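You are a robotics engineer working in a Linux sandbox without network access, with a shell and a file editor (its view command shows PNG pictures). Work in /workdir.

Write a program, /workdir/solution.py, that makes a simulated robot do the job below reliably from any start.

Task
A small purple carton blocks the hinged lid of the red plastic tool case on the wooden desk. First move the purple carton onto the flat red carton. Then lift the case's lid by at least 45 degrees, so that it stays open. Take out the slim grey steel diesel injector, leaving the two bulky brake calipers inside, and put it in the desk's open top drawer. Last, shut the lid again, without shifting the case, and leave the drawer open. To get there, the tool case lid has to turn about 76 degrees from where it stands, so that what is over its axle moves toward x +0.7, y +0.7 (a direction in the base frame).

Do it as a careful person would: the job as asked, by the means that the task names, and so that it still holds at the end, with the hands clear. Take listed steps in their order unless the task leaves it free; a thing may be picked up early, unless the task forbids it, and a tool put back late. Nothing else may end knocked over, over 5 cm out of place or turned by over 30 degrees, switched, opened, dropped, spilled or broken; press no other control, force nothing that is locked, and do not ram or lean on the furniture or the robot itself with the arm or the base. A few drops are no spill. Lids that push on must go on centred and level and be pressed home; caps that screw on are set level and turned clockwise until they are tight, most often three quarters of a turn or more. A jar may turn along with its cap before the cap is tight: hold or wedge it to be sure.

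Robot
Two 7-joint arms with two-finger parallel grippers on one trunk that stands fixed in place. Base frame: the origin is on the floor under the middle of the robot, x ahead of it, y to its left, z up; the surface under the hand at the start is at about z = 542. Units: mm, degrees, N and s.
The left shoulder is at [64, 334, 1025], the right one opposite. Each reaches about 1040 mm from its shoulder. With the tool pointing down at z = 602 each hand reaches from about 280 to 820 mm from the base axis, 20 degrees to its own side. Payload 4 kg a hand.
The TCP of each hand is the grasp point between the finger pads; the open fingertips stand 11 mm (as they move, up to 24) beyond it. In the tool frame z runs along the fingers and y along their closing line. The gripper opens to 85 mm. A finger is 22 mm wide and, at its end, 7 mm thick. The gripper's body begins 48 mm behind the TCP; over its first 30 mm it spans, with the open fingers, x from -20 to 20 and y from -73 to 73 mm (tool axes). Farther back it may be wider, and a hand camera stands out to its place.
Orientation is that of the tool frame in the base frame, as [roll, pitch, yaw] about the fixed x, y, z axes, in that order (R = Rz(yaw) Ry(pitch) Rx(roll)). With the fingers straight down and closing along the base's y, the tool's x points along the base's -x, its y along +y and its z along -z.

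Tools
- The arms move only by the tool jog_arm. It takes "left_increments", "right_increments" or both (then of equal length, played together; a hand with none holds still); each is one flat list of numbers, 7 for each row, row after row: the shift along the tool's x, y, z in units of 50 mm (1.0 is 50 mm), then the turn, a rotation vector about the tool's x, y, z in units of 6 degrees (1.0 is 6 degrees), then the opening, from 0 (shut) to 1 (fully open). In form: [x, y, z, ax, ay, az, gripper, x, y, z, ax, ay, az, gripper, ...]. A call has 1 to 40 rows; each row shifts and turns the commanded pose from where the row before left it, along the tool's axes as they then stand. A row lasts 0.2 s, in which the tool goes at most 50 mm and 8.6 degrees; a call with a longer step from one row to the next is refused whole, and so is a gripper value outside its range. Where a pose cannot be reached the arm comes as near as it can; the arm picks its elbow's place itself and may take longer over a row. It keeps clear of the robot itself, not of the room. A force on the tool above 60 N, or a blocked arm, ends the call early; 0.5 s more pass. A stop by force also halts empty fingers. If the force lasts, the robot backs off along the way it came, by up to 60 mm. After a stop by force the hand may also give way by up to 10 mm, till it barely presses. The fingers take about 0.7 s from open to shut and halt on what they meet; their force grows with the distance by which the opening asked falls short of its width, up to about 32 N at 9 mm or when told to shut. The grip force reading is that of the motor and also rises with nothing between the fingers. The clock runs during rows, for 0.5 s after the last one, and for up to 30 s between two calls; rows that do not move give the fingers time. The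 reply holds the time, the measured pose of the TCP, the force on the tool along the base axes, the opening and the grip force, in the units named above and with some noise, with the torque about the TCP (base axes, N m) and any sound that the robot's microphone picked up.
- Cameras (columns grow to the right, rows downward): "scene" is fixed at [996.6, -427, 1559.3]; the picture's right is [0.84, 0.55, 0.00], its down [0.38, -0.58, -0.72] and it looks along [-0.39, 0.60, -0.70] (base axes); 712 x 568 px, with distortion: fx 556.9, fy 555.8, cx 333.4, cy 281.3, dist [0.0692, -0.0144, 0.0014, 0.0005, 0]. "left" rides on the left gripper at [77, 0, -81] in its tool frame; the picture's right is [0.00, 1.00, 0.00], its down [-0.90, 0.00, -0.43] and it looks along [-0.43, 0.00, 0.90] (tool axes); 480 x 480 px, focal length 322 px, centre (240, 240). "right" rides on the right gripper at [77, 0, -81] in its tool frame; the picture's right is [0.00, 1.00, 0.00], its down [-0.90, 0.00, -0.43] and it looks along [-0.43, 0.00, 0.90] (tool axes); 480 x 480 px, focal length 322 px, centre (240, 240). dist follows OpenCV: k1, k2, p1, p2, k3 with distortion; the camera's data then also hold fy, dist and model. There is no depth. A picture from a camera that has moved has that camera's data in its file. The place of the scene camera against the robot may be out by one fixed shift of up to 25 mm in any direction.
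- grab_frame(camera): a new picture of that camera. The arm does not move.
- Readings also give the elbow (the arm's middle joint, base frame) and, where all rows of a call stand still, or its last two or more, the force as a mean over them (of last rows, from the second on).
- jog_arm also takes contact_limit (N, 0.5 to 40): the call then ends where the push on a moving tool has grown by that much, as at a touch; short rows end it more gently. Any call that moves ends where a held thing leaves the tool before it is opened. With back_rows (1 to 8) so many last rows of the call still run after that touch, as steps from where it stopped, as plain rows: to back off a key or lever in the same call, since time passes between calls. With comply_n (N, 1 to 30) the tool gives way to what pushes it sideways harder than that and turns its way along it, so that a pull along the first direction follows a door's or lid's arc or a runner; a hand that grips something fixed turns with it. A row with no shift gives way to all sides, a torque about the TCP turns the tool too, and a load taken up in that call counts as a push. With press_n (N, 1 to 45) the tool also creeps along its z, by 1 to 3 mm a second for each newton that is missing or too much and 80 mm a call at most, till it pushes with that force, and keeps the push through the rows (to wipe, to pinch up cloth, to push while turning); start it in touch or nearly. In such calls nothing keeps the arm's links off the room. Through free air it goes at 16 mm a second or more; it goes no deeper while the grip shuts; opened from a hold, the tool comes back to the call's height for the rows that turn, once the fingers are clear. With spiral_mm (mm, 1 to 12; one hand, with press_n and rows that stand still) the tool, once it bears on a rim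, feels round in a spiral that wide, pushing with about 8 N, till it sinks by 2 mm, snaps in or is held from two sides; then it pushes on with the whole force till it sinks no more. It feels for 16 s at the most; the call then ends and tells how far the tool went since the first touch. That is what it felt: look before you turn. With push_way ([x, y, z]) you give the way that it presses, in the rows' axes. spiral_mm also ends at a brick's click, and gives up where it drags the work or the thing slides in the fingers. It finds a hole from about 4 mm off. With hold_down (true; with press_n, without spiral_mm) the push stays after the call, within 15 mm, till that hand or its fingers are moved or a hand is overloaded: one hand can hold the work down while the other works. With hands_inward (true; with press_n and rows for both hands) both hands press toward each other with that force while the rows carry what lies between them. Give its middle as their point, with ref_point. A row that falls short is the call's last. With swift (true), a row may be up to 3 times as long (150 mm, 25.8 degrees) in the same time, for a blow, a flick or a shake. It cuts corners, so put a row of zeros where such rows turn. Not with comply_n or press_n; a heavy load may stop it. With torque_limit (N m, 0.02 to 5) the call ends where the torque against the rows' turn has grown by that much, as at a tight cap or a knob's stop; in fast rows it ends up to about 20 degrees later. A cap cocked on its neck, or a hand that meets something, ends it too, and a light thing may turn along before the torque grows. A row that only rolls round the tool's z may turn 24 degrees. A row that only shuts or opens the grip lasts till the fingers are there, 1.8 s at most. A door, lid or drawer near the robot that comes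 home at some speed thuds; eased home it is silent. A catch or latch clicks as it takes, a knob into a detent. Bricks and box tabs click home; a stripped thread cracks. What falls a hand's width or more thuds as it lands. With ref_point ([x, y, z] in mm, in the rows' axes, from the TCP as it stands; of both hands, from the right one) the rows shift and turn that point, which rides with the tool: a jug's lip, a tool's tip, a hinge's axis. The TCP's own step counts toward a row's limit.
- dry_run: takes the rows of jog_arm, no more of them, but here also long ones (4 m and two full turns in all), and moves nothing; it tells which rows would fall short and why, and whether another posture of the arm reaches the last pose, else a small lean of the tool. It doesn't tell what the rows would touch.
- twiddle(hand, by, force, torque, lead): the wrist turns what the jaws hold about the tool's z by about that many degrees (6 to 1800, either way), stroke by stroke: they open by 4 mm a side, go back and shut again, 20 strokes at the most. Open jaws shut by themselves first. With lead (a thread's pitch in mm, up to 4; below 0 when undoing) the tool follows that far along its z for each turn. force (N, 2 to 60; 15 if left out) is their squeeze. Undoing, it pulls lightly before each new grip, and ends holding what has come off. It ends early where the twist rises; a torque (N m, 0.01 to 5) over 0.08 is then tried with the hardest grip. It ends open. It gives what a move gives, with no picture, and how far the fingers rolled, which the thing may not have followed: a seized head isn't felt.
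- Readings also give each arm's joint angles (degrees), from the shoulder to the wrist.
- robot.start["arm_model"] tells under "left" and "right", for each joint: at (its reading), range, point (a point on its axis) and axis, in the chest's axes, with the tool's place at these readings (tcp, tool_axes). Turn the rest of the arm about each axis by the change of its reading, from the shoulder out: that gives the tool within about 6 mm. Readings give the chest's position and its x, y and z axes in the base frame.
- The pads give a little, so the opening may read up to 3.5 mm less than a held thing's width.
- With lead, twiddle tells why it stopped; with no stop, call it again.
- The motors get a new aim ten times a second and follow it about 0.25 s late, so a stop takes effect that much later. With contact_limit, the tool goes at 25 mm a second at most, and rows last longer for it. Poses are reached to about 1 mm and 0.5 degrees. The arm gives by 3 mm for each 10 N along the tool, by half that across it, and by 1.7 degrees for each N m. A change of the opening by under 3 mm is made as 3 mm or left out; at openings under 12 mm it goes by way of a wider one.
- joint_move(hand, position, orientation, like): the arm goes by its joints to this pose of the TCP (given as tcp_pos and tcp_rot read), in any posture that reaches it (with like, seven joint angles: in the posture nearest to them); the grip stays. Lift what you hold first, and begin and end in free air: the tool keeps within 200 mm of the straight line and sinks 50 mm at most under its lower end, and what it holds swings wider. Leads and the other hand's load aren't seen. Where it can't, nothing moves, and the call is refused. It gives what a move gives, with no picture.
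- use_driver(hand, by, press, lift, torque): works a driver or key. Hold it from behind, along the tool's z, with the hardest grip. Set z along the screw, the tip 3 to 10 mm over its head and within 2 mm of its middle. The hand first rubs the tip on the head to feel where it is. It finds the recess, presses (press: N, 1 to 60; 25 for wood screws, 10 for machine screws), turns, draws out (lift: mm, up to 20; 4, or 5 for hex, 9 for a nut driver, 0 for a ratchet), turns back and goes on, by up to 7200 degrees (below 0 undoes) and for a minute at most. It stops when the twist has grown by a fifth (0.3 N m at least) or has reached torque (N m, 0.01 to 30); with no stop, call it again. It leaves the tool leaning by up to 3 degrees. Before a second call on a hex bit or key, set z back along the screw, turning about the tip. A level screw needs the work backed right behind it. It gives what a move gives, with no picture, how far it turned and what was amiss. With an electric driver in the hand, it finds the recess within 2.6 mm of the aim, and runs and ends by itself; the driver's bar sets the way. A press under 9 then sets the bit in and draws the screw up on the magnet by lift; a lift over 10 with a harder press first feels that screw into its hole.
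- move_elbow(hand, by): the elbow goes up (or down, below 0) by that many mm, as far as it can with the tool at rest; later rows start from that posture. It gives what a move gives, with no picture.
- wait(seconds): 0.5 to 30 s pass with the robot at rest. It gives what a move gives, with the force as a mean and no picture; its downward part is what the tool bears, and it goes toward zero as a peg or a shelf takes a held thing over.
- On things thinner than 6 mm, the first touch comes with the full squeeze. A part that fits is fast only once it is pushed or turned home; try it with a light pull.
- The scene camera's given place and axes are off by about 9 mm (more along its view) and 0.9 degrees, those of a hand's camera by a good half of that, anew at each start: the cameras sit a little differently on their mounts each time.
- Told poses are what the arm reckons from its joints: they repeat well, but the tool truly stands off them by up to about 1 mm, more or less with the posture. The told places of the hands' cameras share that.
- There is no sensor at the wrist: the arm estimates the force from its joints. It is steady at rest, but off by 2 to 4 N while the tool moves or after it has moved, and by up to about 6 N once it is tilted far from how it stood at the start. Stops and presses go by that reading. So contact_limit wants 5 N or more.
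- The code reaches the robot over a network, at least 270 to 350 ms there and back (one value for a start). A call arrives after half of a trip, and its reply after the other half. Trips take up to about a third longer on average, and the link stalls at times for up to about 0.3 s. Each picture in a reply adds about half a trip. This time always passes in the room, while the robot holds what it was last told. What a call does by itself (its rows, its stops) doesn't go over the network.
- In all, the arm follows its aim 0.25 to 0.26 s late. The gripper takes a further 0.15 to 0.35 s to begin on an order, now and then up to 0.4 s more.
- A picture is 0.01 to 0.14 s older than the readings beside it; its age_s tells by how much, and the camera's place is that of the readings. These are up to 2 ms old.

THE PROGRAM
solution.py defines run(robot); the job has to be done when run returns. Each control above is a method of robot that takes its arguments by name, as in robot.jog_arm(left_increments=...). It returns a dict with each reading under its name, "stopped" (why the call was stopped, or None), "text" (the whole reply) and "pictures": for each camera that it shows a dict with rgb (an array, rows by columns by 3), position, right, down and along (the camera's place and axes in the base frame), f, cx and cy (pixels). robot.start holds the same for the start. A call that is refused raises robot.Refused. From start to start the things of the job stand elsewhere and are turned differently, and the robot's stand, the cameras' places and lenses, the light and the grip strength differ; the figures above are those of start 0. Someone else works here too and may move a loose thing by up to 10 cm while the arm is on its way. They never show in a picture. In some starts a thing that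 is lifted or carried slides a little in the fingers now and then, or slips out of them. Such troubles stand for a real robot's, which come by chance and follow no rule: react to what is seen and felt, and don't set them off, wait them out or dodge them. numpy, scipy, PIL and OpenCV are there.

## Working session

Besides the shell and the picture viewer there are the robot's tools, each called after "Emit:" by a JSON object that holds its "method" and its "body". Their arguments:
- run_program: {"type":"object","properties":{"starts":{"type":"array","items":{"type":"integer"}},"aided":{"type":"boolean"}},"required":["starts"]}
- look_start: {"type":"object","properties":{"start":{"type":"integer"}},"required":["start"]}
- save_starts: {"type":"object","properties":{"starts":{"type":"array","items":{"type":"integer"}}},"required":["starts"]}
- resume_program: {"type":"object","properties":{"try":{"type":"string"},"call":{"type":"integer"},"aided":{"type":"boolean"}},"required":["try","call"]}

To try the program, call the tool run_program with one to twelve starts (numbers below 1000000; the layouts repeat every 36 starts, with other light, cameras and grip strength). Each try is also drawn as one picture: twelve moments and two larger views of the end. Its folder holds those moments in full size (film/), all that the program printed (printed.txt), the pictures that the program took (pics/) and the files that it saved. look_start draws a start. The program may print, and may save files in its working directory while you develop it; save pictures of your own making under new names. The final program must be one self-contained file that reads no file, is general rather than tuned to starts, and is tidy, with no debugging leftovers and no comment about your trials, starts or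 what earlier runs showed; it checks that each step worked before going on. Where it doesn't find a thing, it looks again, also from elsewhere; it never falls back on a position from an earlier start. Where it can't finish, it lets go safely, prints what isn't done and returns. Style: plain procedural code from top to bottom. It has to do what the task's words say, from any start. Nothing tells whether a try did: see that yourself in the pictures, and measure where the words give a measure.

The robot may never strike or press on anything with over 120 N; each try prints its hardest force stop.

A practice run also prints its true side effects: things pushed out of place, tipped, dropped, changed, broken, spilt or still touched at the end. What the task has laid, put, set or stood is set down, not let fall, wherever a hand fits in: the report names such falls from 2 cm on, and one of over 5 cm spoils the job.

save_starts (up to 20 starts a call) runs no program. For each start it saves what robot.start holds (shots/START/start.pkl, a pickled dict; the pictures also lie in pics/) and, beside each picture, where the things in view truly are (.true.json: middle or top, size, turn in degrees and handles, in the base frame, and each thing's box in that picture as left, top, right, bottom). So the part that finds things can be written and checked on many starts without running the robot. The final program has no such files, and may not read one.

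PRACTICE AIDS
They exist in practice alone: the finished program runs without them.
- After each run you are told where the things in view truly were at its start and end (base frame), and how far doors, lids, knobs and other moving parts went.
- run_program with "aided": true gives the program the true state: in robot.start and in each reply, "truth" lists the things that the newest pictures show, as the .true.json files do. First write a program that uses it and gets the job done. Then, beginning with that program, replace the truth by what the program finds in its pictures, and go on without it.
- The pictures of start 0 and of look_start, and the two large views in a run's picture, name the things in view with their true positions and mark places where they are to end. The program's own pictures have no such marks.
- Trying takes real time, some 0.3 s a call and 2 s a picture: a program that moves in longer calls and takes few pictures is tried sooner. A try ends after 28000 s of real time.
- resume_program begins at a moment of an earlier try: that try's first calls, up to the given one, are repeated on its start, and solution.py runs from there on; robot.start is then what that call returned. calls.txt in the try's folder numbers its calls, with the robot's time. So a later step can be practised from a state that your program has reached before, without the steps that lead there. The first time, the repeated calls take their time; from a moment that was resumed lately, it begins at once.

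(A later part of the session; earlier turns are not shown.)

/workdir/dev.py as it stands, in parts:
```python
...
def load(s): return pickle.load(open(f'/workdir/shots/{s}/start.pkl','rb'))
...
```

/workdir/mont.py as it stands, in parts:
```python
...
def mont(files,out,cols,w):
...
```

```bash
cd /workdir && cat fake.py; cat rp.py; cat show.py; cat summ.py; cat mont.py; cat dbg3.py; ls runs; ls exp
```

```text
"""Kinematic stand-in robot to test planning offline."""
import sys,time,copy,numpy as np,importlib,types
from dev import load,truth
from scipy.spatial.transform import Rotation as Rot
def build(stub='src/p2_stub.py'):
    m=types.ModuleType('m');exec(compile(''.join(open(f).read() for f in ['src/p0_head.py','src/p1_motion.py',stub,'src/p3_task.py']),'all','exec'),m.__dict__);return m
class Fake:
    class Refused(Exception):pass
    def __init__(s,m,n,rng=None,inj=None):
        s.m=m;s.start=load(n);s.th=copy.deepcopy(truth(n));s.r=dict(s.start);s.log=[];s.held=None
        s.job=types.SimpleNamespace(chest=(np.array(s.start["chest position"]),np.eye(3)),arms={h:{k:np.array(v) for k,v in s.start['arm_model'][h].items()} for h in m.HANDS})
        l=s.th['tool case lid'];s.case=(np.array(l['pivot']),m.turn(m.UP,m.bearing(l['axis'])-90))
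        s.th['diesel injector']={'name':'diesel injector','centre':m.placed(s.case,inj if inj is not None else (-195,30,-14))}
        for k,c in(('a caliper',(-75,68,-17)),('b caliper',(-85,-73,-17))): s.th[k]={'name':k,'centre':m.placed(s.case,c),'yaw':m.bearing(s.case[1][:,0]),'size':[120,95,74]}
        s.start['truth']=list(s.th.values())
    def setq(s,h,q):
        p,R=s.m.arm_state(s.job,h,q)[0];s.r=dict(s.r);s.r.update({h+'_joint angles':q,h+'_tcp_pos':p,h+'_tcp_rot':Rot.from_matrix(R).as_euler('xyz',degrees=True),'stopped':None})
        if s.held and s.held[0]==h:
            t=s.th[s.held[1]];t['centre']=p+R@s.held[2];t['yaw']=s.m.bearing(R[:,1])+90
    def joint_move(s,hand,position,orientation,like): s.setq(hand,np.array(like));return s.r
    def grab_frame(s,camera): return {'pictures':{camera:{}},'truth':list(s.th.values())}
    def jog_arm(s,contact_limit=None,**kw):
        (k,v),=kw.items();h=k.split('_')[0];q=np.array(s.r[h+'_joint angles']);p,R=s.m.arm_state(s.job,h,q)[0];m=s.m
        if sys._getframe(4).f_code.co_name=='set_down':
            t=s.th[s.held[1]];z=t['centre'][2];dz=z-(582 if z<700 else 800 if z<850 else 864)
            s.setq(h,m.solve(s.job,h,q,(p-[0,0,dz],R)));s.r['stopped']='touch';return s.r
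        lo,hi=m.JOINT_LOW,m.JOINT_HIGH;m.JOINT_LOW,m.JOINT_HIGH=s.job.arms[h]['range'].T
        try:
          for r in np.reshape(v,(-1,7)):
            p=p+R@r[:3]*50;R=R@m.turn(r[3:6],6.);q=m.solve(s.job,h,q,(p,R))
            if q is None: raise s.Refused('FAKE: fell short in '+sys._getframe(3).f_code.co_name)
        finally: m.JOINT_LOW,m.JOINT_HIGH=lo,hi
        s.setq(h,q);w=r[6]*85;s.r[h+'_opening']=w;s.r[h+'_finger_force']=0;s.held=None
        for n,wd in (('box of stem seals',50 if w<60 else 80),('diesel injector',22)):
            if w<wd and np.linalg.norm(s.th[n]['centre']-p)<30:
                s.held=(h,n,R.T@(s.th[n]['centre']-p));s.r[h+'_opening']=wd;s.r[h+'_finger_force']=10
        names=[sys._getframe(i).f_code.co_name for i in (2,3,4)]
        if 'open_lid' in names:s.th['tool case lid']['now']=76.
        if 'lower_lid' in names:s.th['tool case lid']['now']=2.
        if 'feel' in names and 'open_lid' not in names:
            s.setq(h,m.solve(s.job,h,q,(p+[0,0,10],R)));s.r['stopped']='touch'
        return s.r
if __name__=='__main__':
    m=build();b=m.begin
    def begin(job,plan):
        n=sys._getframe(1).f_code.co_name
        if n not in('look_at','calibrate'):
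            R=plan.poses[0][1];print(n[:6],plan.hand[0],(plan.hook.tilts,plan.hook.leans[1],int(plan.hook.along)) if hasattr(plan,'hook') else (round(m.wrapped(m.bearing(R[:,1])+90-m.bearing(job.case[1][:,0]))),round(np.degrees(np.arccos(-R[2,2])))),*([int(plan.grip),plan.skew] if hasattr(plan,'skew') else []),*(['sw',plan.swivel] if plan.swivel else []),end='|')
        b(job,plan)
    m.begin=begin
    for n in map(int,sys.argv[1:]):
        t=time.time();print(n,end=' ');m.run(Fake(m,n));print(' %.0fs'%(time.time()-t))
"""rp.py run cols width n n n ... -> /tmp/m.png"""
import sys,cv2
from dev import *
st,pics=runlog(sys.argv[1]);sel=sys.argv[4:]
ims=[]
for p in pics:
    if not sel or str(p['n']) in sel or any(not s.isdigit() and s in p['tag'] for s in sel):
        im=p['rgb'][...,::-1].copy();cv2.putText(im,'%d %s'%(p['n'],p['tag'][:50]),(3,12),0,.45,(0,255,255));ims.append(im)
mont(ims,'/tmp/m.png',int(sys.argv[2]),int(sys.argv[3]))
import pickle,json,glob,sys
import numpy as np
def truth(s):
    th={}
    for c in ['scene','left','right']:
        for t in json.load(open(f'shots/{s}/pics/000_{c}.true.json'))['things']:
            th[t['name']]=t
    return th
if __name__=='__main__':
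  for s in map(int,sys.argv[1:]):
    d=pickle.load(open(f'shots/{s}/start.pkl','rb'))
    th=truth(s)
    p=th['box of stem seals'];r=th['box of piston rings'];l=th['tool case lid'];dr=th['wooden desk top drawer']
    ax=np.array(l['axis'][:2]);ax/=np.linalg.norm(ax);u=np.array([ax[1],-ax[0]])
    o=np.array(dr['top'][:2])
    f=lambda q:np.round([(np.array(q[:2])-o)@u,(np.array(q[:2])-o)@ax]).astype(int).tolist()
    print(s,'yaw',round(np.degrees(np.arctan2(u[1],u[0]))),'drawer',dr['top'],'lid',l['centre'],'| rel drawer: lid',f(l['centre']),'P',f(p['centre']),'R',f(r['centre']),'base',f([0,0]),[k for k in th if k not in('box of stem seals','box of piston rings','tool case lid','wooden desk top drawer','brake caliper','can of copper grease')], p['size']==[80,50,50],r['size']==[100,100,35])
"""Summary of runs: events worth a look."""
import sys,glob,re,numpy as np
from dev import runlog
for pat in sys.argv[1:]:
  for d in sorted(glob.glob(f'runs/{pat}*')):
    L=open(d+'/printed.txt').read().split('\n');print('==',d[5:],[l for l in L if l.startswith('cpu')],'picks',sum('set_grip' in l and '>pick:' in l and 'begin' not in l and 'set_down' not in l for l in L))
    for l in L:
        l=l.strip()
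        if not l or l.startswith('cpu'): continue
        m=re.search(r'err ([\d.]+)',l);q=re.search(r'dq ([\d.]+|-)',l);F=re.search(r'F \[([^\]]*)\]',l)
        odd=(not l[0].isdigit() and not l.startswith('V ')) or 'REFUSED' in l or ('STOP' in l and not ('set_down' in l or 'press_lid' in l)) or ('STOP' in l and 'changed by' not in l) or 'thud' in l or (m and float(m[1])>6 and 'STOP' not in l) or (q and 'STOP' not in l and (q[1]=='-' or float(q[1])>12)) or (F and np.linalg.norm(np.array(F[1].split(),float))>10)
        if odd: print('  ',re.sub(r'>(begin|look_at|feel|set_grip):\d+','',l)[:210])
    try: st,pics=runlog(d[5:])
    except Exception: continue
    if not pics or pics[0]['truth'] is None: continue
    last={}
    for p in [dict(n=0,truth=st['truth'],tag='',job=pics[0]['job'])]+pics:
        for t in p['truth']:
            if 'centre' not in t or t['name']=='tool case lid' or t['centre'][2]>900: continue
            if t['name'] in('box of stem seals','box of piston rings','diesel injector','tool case','tin of body filler','rusty caliper'):
                c=np.array(t['centre']);case=p['job']['case']
                if t['name'] not in last and t['name'] in('diesel injector','rusty caliper'): print('   first',t['name'],((c-case[0])@case[1]).round(),'yaw',round(t['yaw']-np.degrees(np.arctan2(case[1][1,0],case[1][0,0]))))
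                if t['name'] in last and np.linalg.norm(c-last[t['name']])>(1.5 if t['name']=='tool case' else 6) and 'place_' not in p['tag']: print('   moved',p['n'],re.sub(r':\d+','',p['tag'])[:30],t['name'],c-last[t['name']],'z',c[2])
                last[t['name']]=c
import sys,cv2,numpy as np
def mont(files,out,cols,w):
    ims=[]
    for f in files:
        im=cv2.imread(f) if isinstance(f,str) else f
        im=cv2.resize(im,(w,int(w*im.shape[0]/im.shape[1])),interpolation=cv2.INTER_AREA if w<im.shape[1] else cv2.INTER_CUBIC)
        if isinstance(f,str): cv2.putText(im,f[-34:],(3,12),0,0.42,(0,255,255),1)
        ims.append(im)
    h=max(i.shape[0] for i in ims)
    ims=[np.pad(i,((0,h-i.shape[0]),(0,0),(0,0))) for i in ims]
    while len(ims)%cols: ims.append(np.zeros_like(ims[0]))
    cv2.imwrite(out,np.vstack([np.hstack(ims[i:i+cols]) for i in range(0,len(ims),cols)]))
if __name__=='__main__':
    mont(sys.argv[4:],sys.argv[1],int(sys.argv[2]),int(sys.argv[3]))
import sys,numpy as np,time
from fake import *
m=build()
class Done(Exception):pass
def plan_injector(job,inj,room):
    t=time.time()
    for x,y in [(-215,30),(-200,30),(-185,30),(-170,30),(-185,80),(-190,-40)]:
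        row=[]
        for yaw in range(0,180,15):
            b=(m.placed(job.case,(x,y,-41.5)),job.case[1]@m.turn(m.UP,yaw),np.array([40,12.5,12.5]))
            p=m.best(job,m.injector_grasps(job,b));row.append(' -- ' if p is None else '%s%3d'%(p.hand[0],p.cost))
        print('  ',x,y,*row)
    print(time.time()-t)
    raise Done
m.plan_injector=plan_injector
for n in map(int,sys.argv[1:]):
    print(n)
    try:m.run(Fake(m,n))
    except Done: pass
003_start2
004_start2
005_start2
006_start2
007_start2
008_start2
009_start0
009_start5
010_start0
010_start5
011_start2
012_start37
012_start40
012_start46
012_start47
012_start51
012_start56
012_start57
012_start58
012_start59
012_start60
012_start64
012_start70
base.py
e1.py
e2.py
e3.py
e4.py
e5.py
e6.py
```

```bash
cd /workdir && cat runs/012_start46/printed.txt | cut -c1-220 | head -220
```

```text
1 t8 joi l calibrate:450>begin:377>rest:369 [ 206  147 1328] F [-0.2 -2.3 -0.5] o 85.2 0.0 dq 2.8 
2 t16 joi r calibrate:450>begin:379 [ 429 -461 1164] F [ 1.7 -1.3 -0.9] o 85.2 0.0 dq 2.6 
3 t25 joi r calibrate:450>begin:379 [ 456 -550 1049] F [ 2.4  0.3 -0.5] o 85.2 0.0 dq 7.3 
4 pic right calibrate:451
5 t28 jog r calibrate:453 [ 456 -550 1048] F [ 1.1 -1.2 -0.1] o 85.2 0.0 err 0.5 dq 1.1 
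6 pic right calibrate:454
7 t32 jog r calibrate:453 [ 455 -550 1049] F [ 2.6 -1.6 -0.2] o 85.2 0.1 err 0.4 dq 1.2 
8 pic right calibrate:454
9 t37 joi r move_carton:616>locate:469>look_at:399>begin:379 [ 463 -532 1036] F [ 2.4 -0.3 -0.9] o 85.2 0.0 dq 3.1 
10 pic right move_carton:616>locate:469>look_at:400
11 t44 joi r move_carton:617>locate:469>look_at:399>begin:379 [ 419 -282  946] F [ 1.3 -1.  -2.5] o 85.2 0.1 dq 19.9 
12 pic right move_carton:617>locate:469>look_at:400
13 t48 joi r move_carton:621>pick:520>begin:379 [ 575 -500  985] F [ 1.2  1.5 -1.3] o 85.2 0.1 dq 2.9 
14 t50 jog r move_carton:621>pick:521 [ 576 -515  926] F [ 3.  -0.7 -0.9] o 85.2 0.1 err 0.3 dq 1.1 
15 pic right move_carton:621>pick:522
16 t54 jog r move_carton:621>pick:525 [ 576 -526  874] F [ 0.1 -0.8 -0.4] o 85.2 0.0 err 1.0 dq 0.5 
17 pic right move_carton:621>pick:526
18 t56 jog r move_carton:621>pick:527>set_grip:346 [ 576 -526  875] F [ 0.2 -0.6 -0.3] o 49.2 12.0 err 0.8 dq 0.1 
19 t58 jog r move_carton:621>pick:529 [ 576 -527  905] F [ 1.3  0.  -2.6] o 49.2 11.9 err 0.3 dq 0.4 
20 t61 jog r move_carton:622>place_carton:600>carry:540 [ 502 -277  904] F [ 2.1  0.3 -1.2] o 49.2 12.4 err 1.1 dq 0.6 
21 pic right move_carton:622>place_carton:603
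22 t63 jog r move_carton:622>place_carton:600>carry:540 [ 502 -276  838] F [ 2.8  0.3 -0.9] o 49.2 12.1 err 0.7 dq 0.9 
23 pic right move_carton:622>place_carton:603
24 t68 jog r move_carton:622>place_carton:610>set_down:511>feel:340 [ 502 -276  811] F [ 3.1  0.9 -1.4] o 49.2 12.8 err 27.7 dq 3.8 STOP stopped in row 22 (right hand): the force on the tool changed by as much as was ask
25 t70 jog r move_carton:622>place_carton:610>set_down:511>feel:340 [ 502 -276  810] F [ 3.3  0.7 -1.8] o 49.2 12.2 err 54.5 dq 7.2 STOP stopped in row 3 (right hand): the force on the tool changed by as much as was aske
26 t72 jog r move_carton:622>place_carton:610>set_down:513>set_grip:346 [ 502 -276  810] F [ 3.6  0.8 -1.7] o 85.2 0.1 err 0.1 dq 0.1 
27 t74 jog r move_carton:622>place_carton:611 [ 500 -253  936] F [ 2.3  1.3 -3. ] o 85.2 0.0 err 0.4 dq 1.3 
28 t77 joi r move_carton:616>locate:469>look_at:399>begin:379 [ 394 -243  971] F [ 1.9  1.  -0.2] o 85.2 0.1 dq 5.8 
29 pic right move_carton:616>locate:469>look_at:400
30 t83 joi r move_carton:617>locate:469>look_at:399>begin:379 [ 419 -282  946] F [ 1.1  0.3 -1. ] o 85.2 0.0 dq 8.5 
31 pic right move_carton:617>locate:469>look_at:400
32 t87 joi r open_lid:666>begin:379 [ 477 -394  862] F [ 2.2  0.4 -0.4] o 85.2 0.0 dq 3.7 
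33 t90 joi r open_lid:666>begin:379 [ 493 -559  912] F [ 3.3 -2.2 -0.9] o 85.2 0.0 dq 0.4 
34 t92 jog r open_lid:667 [ 510 -560  854] F [ 3.2 -1.8 -0.9] o 85.2 0.1 err 0.8 dq 0.6 
35 pic right open_lid:668
36 t96 jog r open_lid:669>feel:340 [ 527 -559  854] F [ 4.  -2.9 -3. ] o 85.2 0.0 err 0.7 dq 0.6 
37 t99 jog r open_lid:670 [ 530 -560  880] F [ 2.  -2.2 -4. ] o 85.2 0.1 err 1.9 dq 0.6 
38 t101 jog r open_lid:673 [ 554 -560  959] F [ 2.  -2.6 -3.5] o 85.2 0.0 err 0.8 dq 0.6 
39 t103 jog r open_lid:673 [ 602 -560 1024] F [ 2.6 -2.  -1.2] o 85.2 0.1 err 0.7 dq 0.6 
40 t105 jog r open_lid:673 [ 666 -560 1072] F [ 2.1 -1.  -2.5] o 85.2 0.1 err 0.2 dq 0.5 
41 t107 jog r open_lid:673 [ 742 -560 1098] F [ 0.9 -3.3 -0.7] o 85.2 0.0 err 1.2 dq 0.8 
42 t110 jog r open_lid:675 [ 669 -556 1130] F [ 4.6 -1.9 -1. ] o 85.2 0.0 err 1.4 dq 1.1 
43 t113 joi r open_lid:676>measure_lid:478>look_at:399>begin:379 [ 700 -350 1154] F [ 4.5 -3.1 -0.9] o 85.2 0.0 dq 1.6 
44 t116 joi r open_lid:676>measure_lid:478>look_at:399>begin:379 [ 600 -290 1162] F [ 4.  -3.  -3.1] o 85.2 0.0 dq 1.1 
45 t118 joi r open_lid:676>measure_lid:478>look_at:399>begin:379 [ 417 -342 1116] F [ 4.2 -2.4 -1.1] o 85.2 0.0 dq 2.1 
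46 pic right open_lid:676>measure_lid:478>look_at:400
47 t122 joi r move_injector:799>look_in_drawer:784>look_at:399>begin:379 [ 573 -255 1251] F [ 3.5 -3.8 -2.8] o 85.2 0.0 dq 3.1 
48 t126 joi r move_injector:799>look_in_drawer:784>look_at:399>begin:379 [ 585 -260 1374] F [ 5.3 -2.3 -3.2] o 85.2 0.1 dq 2.2 
49 t129 joi r move_injector:799>look_in_drawer:784>look_at:399>begin:379 [ 523 -254 1166] F [ 2.  -1.3 -1.2] o 85.2 0.1 dq 4.0 
50 t132 joi r move_injector:799>look_in_drawer:784>look_at:399>begin:379 [ 393 -413 1070] F [2.8 1.2 0.4] o 85.2 0.0 dq 8.2 
51 t137 joi r move_injector:799>look_in_drawer:784>look_at:399>begin:379 [ 293 -234  849] F [ 4.1  0.  -1.1] o 85.2 0.0 dq 0.9 
52 pic right move_injector:799>look_in_drawer:784>look_at:400
53 t144 joi r move_injector:800>find_injector:790>look_at:399>begin:379 [ 412 -292  865] F [-0.6  2.3  0.3] o 85.2 0.0 dq 0.9 
54 t150 joi r move_injector:800>find_injector:790>look_at:399>begin:379 [ 541 -550  968] F [ 2.9 -0.6  0.5] o 85.2 0.0 dq 1.8 
55 pic right move_injector:800>find_injector:790>look_at:400
56 t152 joi r move_injector:805>pick:520>begin:379 [ 554 -520  913] F [ 2.5 -0.7 -1. ] o 85.2 0.0 dq 0.3 
57 t154 jog r move_injector:805>pick:520>begin:380>set_grip:346 [ 554 -520  913] F [ 2.7 -0.8 -0.9] o 55.2 0.0 err 0.1 dq 0.1 
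58 t156 jog r move_injector:805>pick:521 [ 566 -520  851] F [ 2.3  1.7 -0.6] o 55.2 0.1 err 0.7 dq 0.2 
59 pic right move_injector:805>pick:522
60 t160 jog r move_injector:805>pick:525 [ 578 -520  787] F [ 0.4  1.  -0.1] o 55.2 0.1 err 1.0 dq 0.5 
61 pic right move_injector:805>pick:526
62 t162 jog r move_injector:805>pick:527>set_grip:346 [ 578 -520  787] F [ 0.8  0.9 -0.4] o 24.8 26.7 err 0.4 dq 0.1 
63 t165 jog r move_injector:805>pick:529 [ 578 -520  872] F [ 0.8  0.3 -5. ] o 24.8 26.5 err 0.3 dq 0.6 
64 t166 jog r move_injector:807>carry:540 [ 528 -465  872] F [ 1.1 -1.3 -0.6] o 0.0 19.8 err 247.9 dq 89.0 STOP stopped in row 4 (right hand): the held thing left the tool; the commanded pose is now the measured one hear
65 t167 jog r move_injector:813 [ 528 -465  892] F [ 2.5  0.7 -1.7] o 0.0 19.5 err 0.6 dq 0.1 
66 t170 joi r move_injector:814>find_injector:790>look_at:399>begin:379 [ 541 -550  968] F [ 1.6 -1.5 -0.4] o 0.0 19.8 dq 0.7 
67 t172 jog r move_injector:814>find_injector:790>look_at:399>begin:380>set_grip:346 [ 541 -550  968] F [ 1.8 -1.6 -0.5] o 85.2 0.0 err 0.1 dq 0.1 
68 pic right move_injector:814>find_injector:790>look_at:400
LYING {'name': 'diesel injector', 'centre': [604.0, -486.0, 767.0], 'size': [29.0, 25.0, 80.0], 'yaw': -40.0, 'tilt': 72, 'foot_top_z': [738.0, 797.0]}
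69 t177 joi r move_injector:805>pick:520>begin:379 [ 578 -474  909] F [ 3.1 -0.3 -0.4] o 84.8 0.1 dq 1.3 
70 t179 jog r move_injector:805>pick:520>begin:380>set_grip:346 [ 578 -474  909] F [ 2.8 -0.1 -0.6] o 52.8 0.0 err 0.2 dq 0.1 
71 t181 jog r move_injector:805>pick:521 [ 590 -479  845] F [ 1.  -0.2  0.2] o 52.8 0.2 err 0.7 dq 0.6 
72 pic right move_injector:805>pick:522
LYING {'name': 'diesel injector', 'centre': [604.0, -486.0, 767.0], 'size': [29.0, 25.0, 80.0], 'yaw': -40.0, 'tilt': 72, 'foot_top_z': [738.0, 797.0]}
73 t185 jog r move_injector:805>pick:525 [ 600 -484  782] F [1.2 0.  0.5] o 52.8 0.0 err 0.4 dq 0.3 
74 pic right move_injector:805>pick:526
LYING {'name': 'diesel injector', 'centre': [604.0, -486.0, 767.0], 'size': [29.0, 25.0, 80.0], 'yaw': -40.0, 'tilt': 72, 'foot_top_z': [738.0, 797.0]}
75 t187 jog r move_injector:805>pick:527>set_grip:346 [ 600 -484  783] F [ 1.4 -1.2  3.8] o 28.8 27.4 err 1.0 dq 0.7 
76 t189 jog r move_injector:805>pick:529 [ 601 -484  857] F [ 1.7  0.8 -3.1] o 28.8 26.8 err 0.8 dq 0.7 
77 t193 jog r move_injector:807>carry:540 [ 365 -275  856] F [ 2.5  0.4 -2. ] o 28.8 26.8 err 1.2 dq 1.6 
78 t196 jog r move_injector:807>carry:540 [ 365 -273  608] F [ 0.6  0.4 -2.5] o 0.0 21.3 err 3.4 dq 2.4 STOP stopped in row 11 (right hand): the held thing left the tool; the commanded pose is now the measured one
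79 t199 jog r move_injector:813 [ 365 -273  877] F [ 1.1  0.5 -1.2] o 0.0 21.6 err 0.4 dq 0.4 
80 t204 joi r move_injector:814>find_injector:790>look_at:399>begin:379 [ 471 -357  888] F [ 1.1  0.  -1.7] o 0.0 22.3 dq 1.3 
81 t209 joi r move_injector:814>find_injector:790>look_at:399>begin:379 [ 541 -550  968] F [ 2.9 -0.4 -0.6] o 0.0 21.9 dq 0.3 
82 t211 jog r move_injector:814>find_injector:790>look_at:399>begin:380>set_grip:346 [ 541 -550  968] F [ 2.9 -0.3 -0.8] o 84.8 0.1 err 0.2 dq 0.0 
83 pic right move_injector:814>find_injector:790>look_at:400
84 t214 joi r move_injector:814>find_injector:790>look_at:399>begin:379 [ 593 -464  947] F [ 2.7 -3.7 -0.9] o 84.8 0.0 dq 5.9 
85 t217 joi r move_injector:814>find_injector:790>look_at:399>begin:379 [ 515 -458  929] F [ 3.5 -1.5 -1.1] o 84.8 0.0 dq 1.7 
86 pic right move_injector:814>find_injector:790>look_at:400
87 t221 joi r move_injector:814>find_injector:790>look_at:399>begin:379 [ 521 -515  872] F [ 3.  -0.9 -0.6] o 84.8 0.0 dq 0.6 
88 t224 joi r move_injector:814>find_injector:790>look_at:399>begin:379 [ 490 -598  928] F [ 2.7 -0.8 -0.5] o 84.8 0.0 dq 1.4 
89 pic right move_injector:814>find_injector:790>look_at:400
LYING {'name': 'diesel injector', 'centre': [387.0, -325.0, 555.0], 'size': [29.0, 25.0, 80.0], 'yaw': -119.0, 'tilt': 90, 'foot_top_z': [542.0, 567.0]}
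90 t228 joi r shut_lid:729>measure_lid:478>look_at:399>begin:379 [ 586 -490  951] F [ 1.4 -1.7 -2.6] o 84.8 0.0 dq 2.5 
91 t231 joi r shut_lid:729>measure_lid:478>look_at:399>begin:379 [ 547 -379 1026] F [ 3.1 -3.  -1.4] o 84.8 0.1 dq 1.9 
92 t234 joi r shut_lid:729>measure_lid:478>look_at:399>begin:379 [ 416 -342 1116] F [ 4.3 -1.5 -1.6] o 84.8 0.1 dq 1.9 
93 pic right shut_lid:729>measure_lid:478>look_at:400
94 t238 joi r shut_lid:732>lower_lid:694>begin:379 [ 609 -372 1105] F [ 3.2 -1.2 -0.7] o 84.8 0.1 dq 1.1 
95 t242 joi r shut_lid:732>lower_lid:694>begin:379 [ 672 -555 1147] F [ 2.4 -1.7 -2.1] o 84.8 0.0 dq 2.3 
96 t243 jog r shut_lid:732>lower_lid:695 [ 725 -560 1109] F [ 2.1 -3.5 -1.9] o 84.8 0.0 err 0.5 dq 1.5 
97 t247 jog r shut_lid:732>lower_lid:696 [ 748 -559 1089] F [ 2.5 -1.5  0.6] o 85.6 0.1 err 2.0 dq 1.6 
98 t249 jog r shut_lid:732>lower_lid:700 [ 675 -560 1064] F [ 3.3 -0.8 -0.8] o 86.0 0.1 err 0.9 dq 0.7 
99 t252 jog r shut_lid:732>lower_lid:700 [ 607 -561 1028] F [ 4.1 -1.4 -1.6] o 85.2 0.2 err 0.8 dq 0.9 
100 t254 jog r shut_lid:732>lower_lid:700 [ 558 -561  964] F [ 2.9 -3.  -1.1] o 85.2 0.9 err 1.0 dq 1.5 
101 t257 jog r shut_lid:732>lower_lid:700 [ 532 -561  890] F [ 4.8 -2.4 -2.8] o 85.2 0.3 err 0.5 dq 0.7 
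102 t260 jog r shut_lid:732>lower_lid:701 [ 529 -561  853] F [ 3.4 -1.2 -1.3] o 84.8 0.1 err 1.2 dq 0.7 
103 t263 jog r shut_lid:732>lower_lid:702 [ 493 -560  913] F [ 2.5 -3.1 -1.3] o 84.8 0.2 err 0.7 dq 0.4 
104 t266 joi r shut_lid:732>lower_lid:703>measure_lid:478>look_at:399>begin:379 [ 472 -406  852] F [ 3.4 -1.2 -1.9] o 84.8 0.0 dq 1.0 
105 t269 joi r shut_lid:732>lower_lid:703>measure_lid:478>look_at:399>begin:379 [ 439 -374  924] F [ 4.4 -2.  -2.2] o 84.8 0.1 dq 2.5 
106 t273 joi r shut_lid:732>lower_lid:703>measure_lid:478>look_at:399>begin:379 [ 416 -343 1116] F [ 3.8 -2.4 -3.6] o 84.8 0.1 dq 14.1 
107 pic right shut_lid:732>lower_lid:703>measure_lid:478>look_at:400
108 t276 joi r shut_lid:733>press_lid:717>begin:379 [ 632 -241 1131] F [ 2.4 -2.7 -2. ] o 84.8 0.1 dq 1.5 
109 t280 joi r shut_lid:733>press_lid:717>begin:379 [ 706 -302 1062] F [ 2.9 -0.2 -2.5] o 84.8 0.1 dq 0.9 
110 t283 joi r shut_lid:733>press_lid:717>begin:379 [ 561 -551  944] F [ 3.5  1.2 -0.7] o 84.8 0.1 dq 0.6 
111 t285 jog r shut_lid:733>press_lid:717>begin:380>set_grip:346 [ 561 -550  944] F [ 3.7  1.1 -0.7] o 0.0 21.7 err 0.8 dq 0.2 
112 t286 jog r shut_lid:733>press_lid:718 [ 565 -550  889] F [ 1.4 -1.9 -0.8] o 0.0 22.1 err 0.8 dq 0.4 
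113 t292 jog r shut_lid:733>press_lid:720>feel:340 [ 563 -550  864] F [ 1.8 -0.6 -1.1] o 0.0 21.9 err 10.8 dq 1.2 STOP stopped in row 24 (right hand): the force on the tool changed by as much as was asked; the commanded 
114 t294 jog r shut_lid:733>press_lid:724 [ 562 -550  945] F [ 1.7 -0.1 -2.5] o 0.0 21.6 err 1.4 dq 0.6 
115 t297 joi r measure_lid:478>look_at:399>begin:379 [ 709 -296 1061] F [ 1.8 -2.4 -2.6] o 0.0 21.7 dq 0.7 
116 t300 joi r measure_lid:478>look_at:399>begin:379 [ 632 -235 1135] F [ 3.5 -2.1 -2. ] o 0.0 21.8 dq 1.4 
117 t304 joi r measure_lid:478>look_at:399>begin:379 [ 416 -342 1116] F [ 4.6 -1.2 -2. ] o 0.0 21.8 dq 12.8 
118 t306 jog r measure_lid:478>look_at:399>begin:380>set_grip:346 [ 416 -342 1116] F [ 4.4 -1.5 -2.1] o 85.2 0.1 err 0.2 dq 0.1 
119 pic right measure_lid:478>look_at:400
120 t310 joi r rest:369 [ 587 -219 1307] F [ 5.6 -1.8 -3.7] o 84.8 0.1 dq 2.4 
121 t314 joi r rest:369 [ 531 -281 1368] F [ 2.6 -2.4 -2.2] o 84.8 0.1 dq 1.8 
122 t318 joi r rest:369 [ 284 -398 1328] F [ 2.3 -0.8 -1.3] o 84.8 0.1 dq 0.5 
cpu 3
                                                                                                                                                                                                                            
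```

```bash
cd /workdir && export OMP_NUM_THREADS=1 && python3 rp.py 012_start46 6 330
```

```text
(no output)
```

View /tmp/m.png

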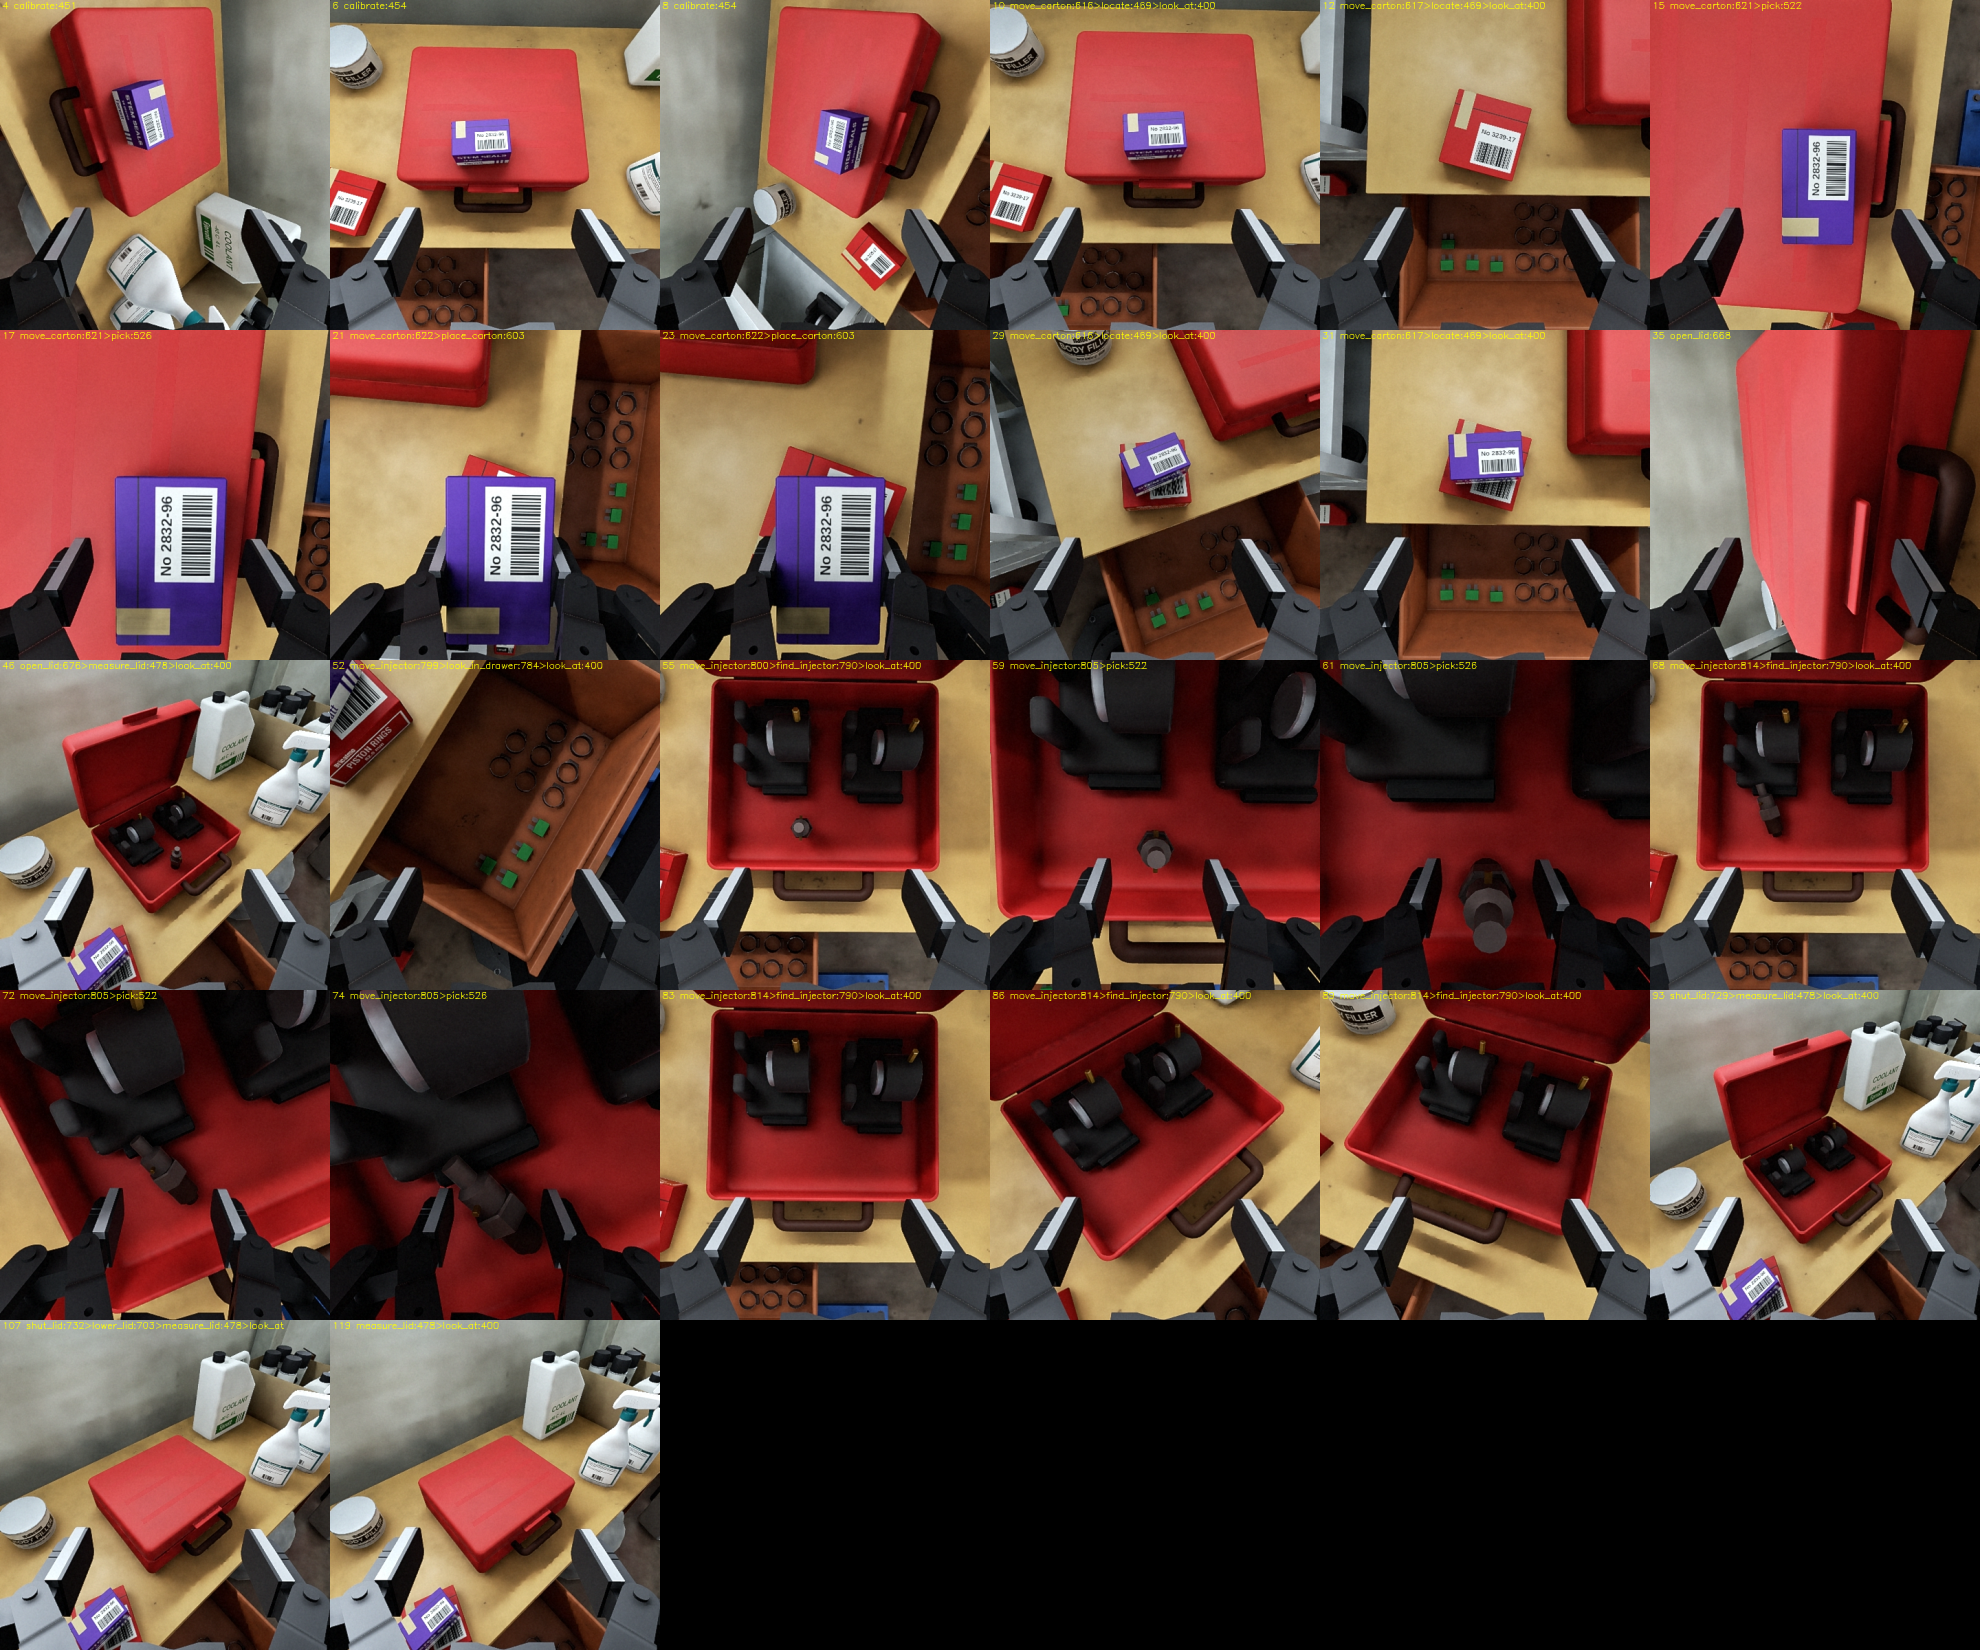

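```bash
cd /workdir && export OMP_NUM_THREADS=1 && python3 -c "
from dev import *
ims=[]
for s in [0,1,3,5,10,13,20,22,28]:
    d=load(s)
    for c in ['left','right','scene']:
        im=d['pictures'][c]['rgb'][...,::-1].copy();cv2.putText(im,'%d %s'%(s,c),(3,20),0,.7,(0,255,255),2);ims.append(im)
mont(ims,'/tmp/m.png',6,330)
print({k:v for k,v in d['pictures']['scene'].items() if k!='rgb'});print({k:v for k,v in d['pictures']['left'].items() if k!='rgb'})
"; python3 show.py $(seq 0 35) | cut -c1-200
```

```text
{'position': array([1100.9, -444.3, 1492.4]), 'right': array([0.8468, 0.5319, 0.    ]), 'down': array([ 0.3306, -0.5264, -0.7834]), 'along': array([-0.4167,  0.6634, -0.6216]), 'f': 533.1, 'cx': 333.4, 'cy': 281.3, 'fy': 532.0, 'dist': array([ 0.0692, -0.0144,  0.0014,  0.0005,  0.    ]), 'model': 'radial', 'age_s': 0.025}
{'position': array([ 266.5,  307.4, 1280. ]), 'right': array([-0.0012,  1.    ,  0.0017]), 'down': array([9.036e-01, 4.000e-04, 4.284e-01]), 'along': array([ 0.4284,  0.002 , -0.9036]), 'f': 321.5, 'cx': 240.0, 'cy': 240.0, 'age_s': 0.051}
0 yaw 45 drawer [531.0, 45.0, 542.0] lid [855.0, 77.0, 830.0] | rel drawer: lid [252, -206] P [257, -134] R [241, 81] base [-407, 344] [] True True
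1 yaw 45 drawer [602.0, 45.0, 542.0] lid [855.0, 77.0, 830.0] | rel drawer: lid [202, -156] P [122, -256] R [121, 175] base [-457, 394] [] True True
2 yaw 0 drawer [458.0, -344.0, 542.0] lid [760.0, -550.0, 830.0] | rel drawer: lid [302, -206] P [336, -273] R [196, 115] base [-458, 344] [] True True
3 yaw 45 drawer [531.0, 45.0, 542.0] lid [875.0, -15.0, 830.0] | rel drawer: lid [201, -286] P [234, -267] R [100, -13] base [-407, 344] [] True True
4 yaw 0 drawer [457.0, -344.0, 542.0] lid [777.0, -550.0, 830.0] | rel drawer: lid [320, -206] P [294, -121] R [169, 71] base [-457, 344] [] True True
5 yaw 45 drawer [531.0, 45.0, 542.0] lid [886.0, 108.0, 830.0] | rel drawer: lid [296, -206] P [272, -170] R [187, 54] base [-407, 344] [] True True
6 yaw 0 drawer [458.0, -394.0, 542.0] lid [659.0, -636.0, 830.0] | rel drawer: lid [201, -242] P [110, -339] R [141, 38] base [-458, 394] [] True True
7 yaw 45 drawer [673.0, 45.0, 542.0] lid [934.0, 67.0, 830.0] | rel drawer: lid [200, -169] P [137, -119] R [185, 71] base [-508, 444] [] True True
8 yaw 0 drawer [557.0, -394.0, 542.0] lid [842.0, -600.0, 830.0] | rel drawer: lid [285, -206] P [295, -274] R [217, 64] base [-557, 394] [] True True
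9 yaw 45 drawer [567.0, 80.0, 542.0] lid [835.0, 57.0, 830.0] | rel drawer: lid [173, -206] P [184, -92] R [98, 82] base [-457, 344] [] True True
10 yaw 0 drawer [407.0, -344.0, 542.0] lid [648.0, -550.0, 830.0] | rel drawer: lid [241, -206] P [170, -188] R [95, 62] base [-407, 344] [] True True
11 yaw 45 drawer [531.0, 45.0, 542.0] lid [894.0, 116.0, 830.0] | rel drawer: lid [307, -206] P [220, -124] R [214, 112] base [-407, 344] [] True True
12 yaw 45 drawer [531.0, 45.0, 542.0] lid [797.0, 63.0, 830.0] | rel drawer: lid [201, -175] P [178, -219] R [88, 166] base [-407, 344] [] True True
13 yaw 45 drawer [567.0, 9.0, 542.0] lid [826.0, -22.0, 830.0] | rel drawer: lid [161, -205] P [91, -195] R [73, 115] base [-407, 395] [] True True
14 yaw 45 drawer [531.0, 45.0, 542.0] lid [843.0, 65.0, 830.0] | rel drawer: lid [235, -206] P [169, -257] R [64, 58] base [-407, 344] [] True True
15 yaw 45 drawer [531.0, 45.0, 542.0] lid [910.0, 132.0, 830.0] | rel drawer: lid [330, -206] P [255, -257] R [187, 100] base [-407, 344] [] True True
16 yaw 45 drawer [531.0, 45.0, 542.0] lid [869.0, -8.0, 830.0] | rel drawer: lid [202, -276] P [168, -151] R [166, 170] base [-407, 344] [] True True
17 yaw 45 drawer [531.0, 45.0, 542.0] lid [791.0, 13.0, 830.0] | rel drawer: lid [161, -206] P [194, -316] R [103, 142] base [-407, 344] [] True True
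18 yaw 45 drawer [602.0, 45.0, 542.0] lid [859.0, 10.0, 830.0] | rel drawer: lid [157, -206] P [142, -135] R [158, 83] base [-457, 394] [] True True
19 yaw 45 drawer [567.0, 9.0, 542.0] lid [890.0, 41.0, 830.0] | rel drawer: lid [251, -206] P [268, -175] R [156, 84] base [-407, 395] [] True True
20 yaw 0 drawer [508.0, -444.0, 542.0] lid [709.0, -708.0, 830.0] | rel drawer: lid [201, -264] P [267, -321] R [89, 15] base [-508, 444] [] True True
21 yaw 45 drawer [531.0, 45.0, 542.0] lid [890.0, 112.0, 830.0] | rel drawer: lid [301, -206] P [250, -199] R [139, 168] base [-407, 344] [] True True
22 yaw 45 drawer [673.0, 45.0, 542.0] lid [939.0, 63.0, 830.0] | rel drawer: lid [201, -175] P [252, -144] R [93, 56] base [-508, 444] [] True True
23 yaw 45 drawer [531.0, 45.0, 542.0] lid [913.0, 135.0, 830.0] | rel drawer: lid [334, -206] P [395, -229] R [226, 117] base [-407, 344] [] True True
24 yaw 45 drawer [531.0, 45.0, 542.0] lid [881.0, 103.0, 830.0] | rel drawer: lid [288, -206] P [305, -139] R [71, 110] base [-407, 344] [] True True
25 yaw 45 drawer [567.0, 80.0, 542.0] lid [812.0, 34.0, 830.0] | rel drawer: lid [141, -206] P [202, -168] R [62, 138] base [-457, 344] [] True True
26 yaw 45 drawer [567.0, 9.0, 542.0] lid [877.0, 28.0, 830.0] | rel drawer: lid [233, -206] P [211, -180] R [114, 128] base [-407, 395] [] True True
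27 yaw 45 drawer [531.0, 45.0, 542.0] lid [879.0, -19.0, 830.0] | rel drawer: lid [201, -291] P [175, -330] R [199, -34] base [-407, 344] [] True True
28 yaw 45 drawer [602.0, 115.0, 542.0] lid [985.0, 207.0, 830.0] | rel drawer: lid [336, -206] P [402, -88] R [180, 123] base [-507, 344] [] True True
29 yaw 45 drawer [567.0, 80.0, 542.0] lid [915.0, 137.0, 830.0] | rel drawer: lid [286, -206] P [245, -159] R [119, 14] base [-457, 344] [] True True
30 yaw 45 drawer [531.0, 45.0, 542.0] lid [859.0, 81.0, 830.0] | rel drawer: lid [257, -206] P [320, -105] R [153, 92] base [-407, 344] [] True True
31 yaw 0 drawer [408.0, -344.0, 542.0] lid [706.0, -550.0, 830.0] | rel drawer: lid [298, -206] P [365, -143] R [194, 115] base [-408, 344] [] True True
32 yaw 45 drawer [531.0, 45.0, 542.0] lid [883.0, -22.0, 830.0] | rel drawer: lid [202, -296] P [247, -267] R [86, 173] base [-407, 344] [] True True
33 yaw 45 drawer [567.0, 9.0, 542.0] lid [888.0, 39.0, 830.0] | rel drawer: lid [248, -206] P [158, -163] R [200, 81] base [-407, 395] [] True True
34 yaw 45 drawer [531.0, 45.0, 542.0] lid [783.0, 77.0, 830.0] | rel drawer: lid [201, -156] P [180, -194] R [102, 133] base [-407, 344] [] True True
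35 yaw 45 drawer [567.0, 80.0, 542.0] lid [911.0, 20.0, 830.0] | rel drawer: lid [201, -286] P [250, -214] R [156, -16] base [-457, 344] [] True True
```

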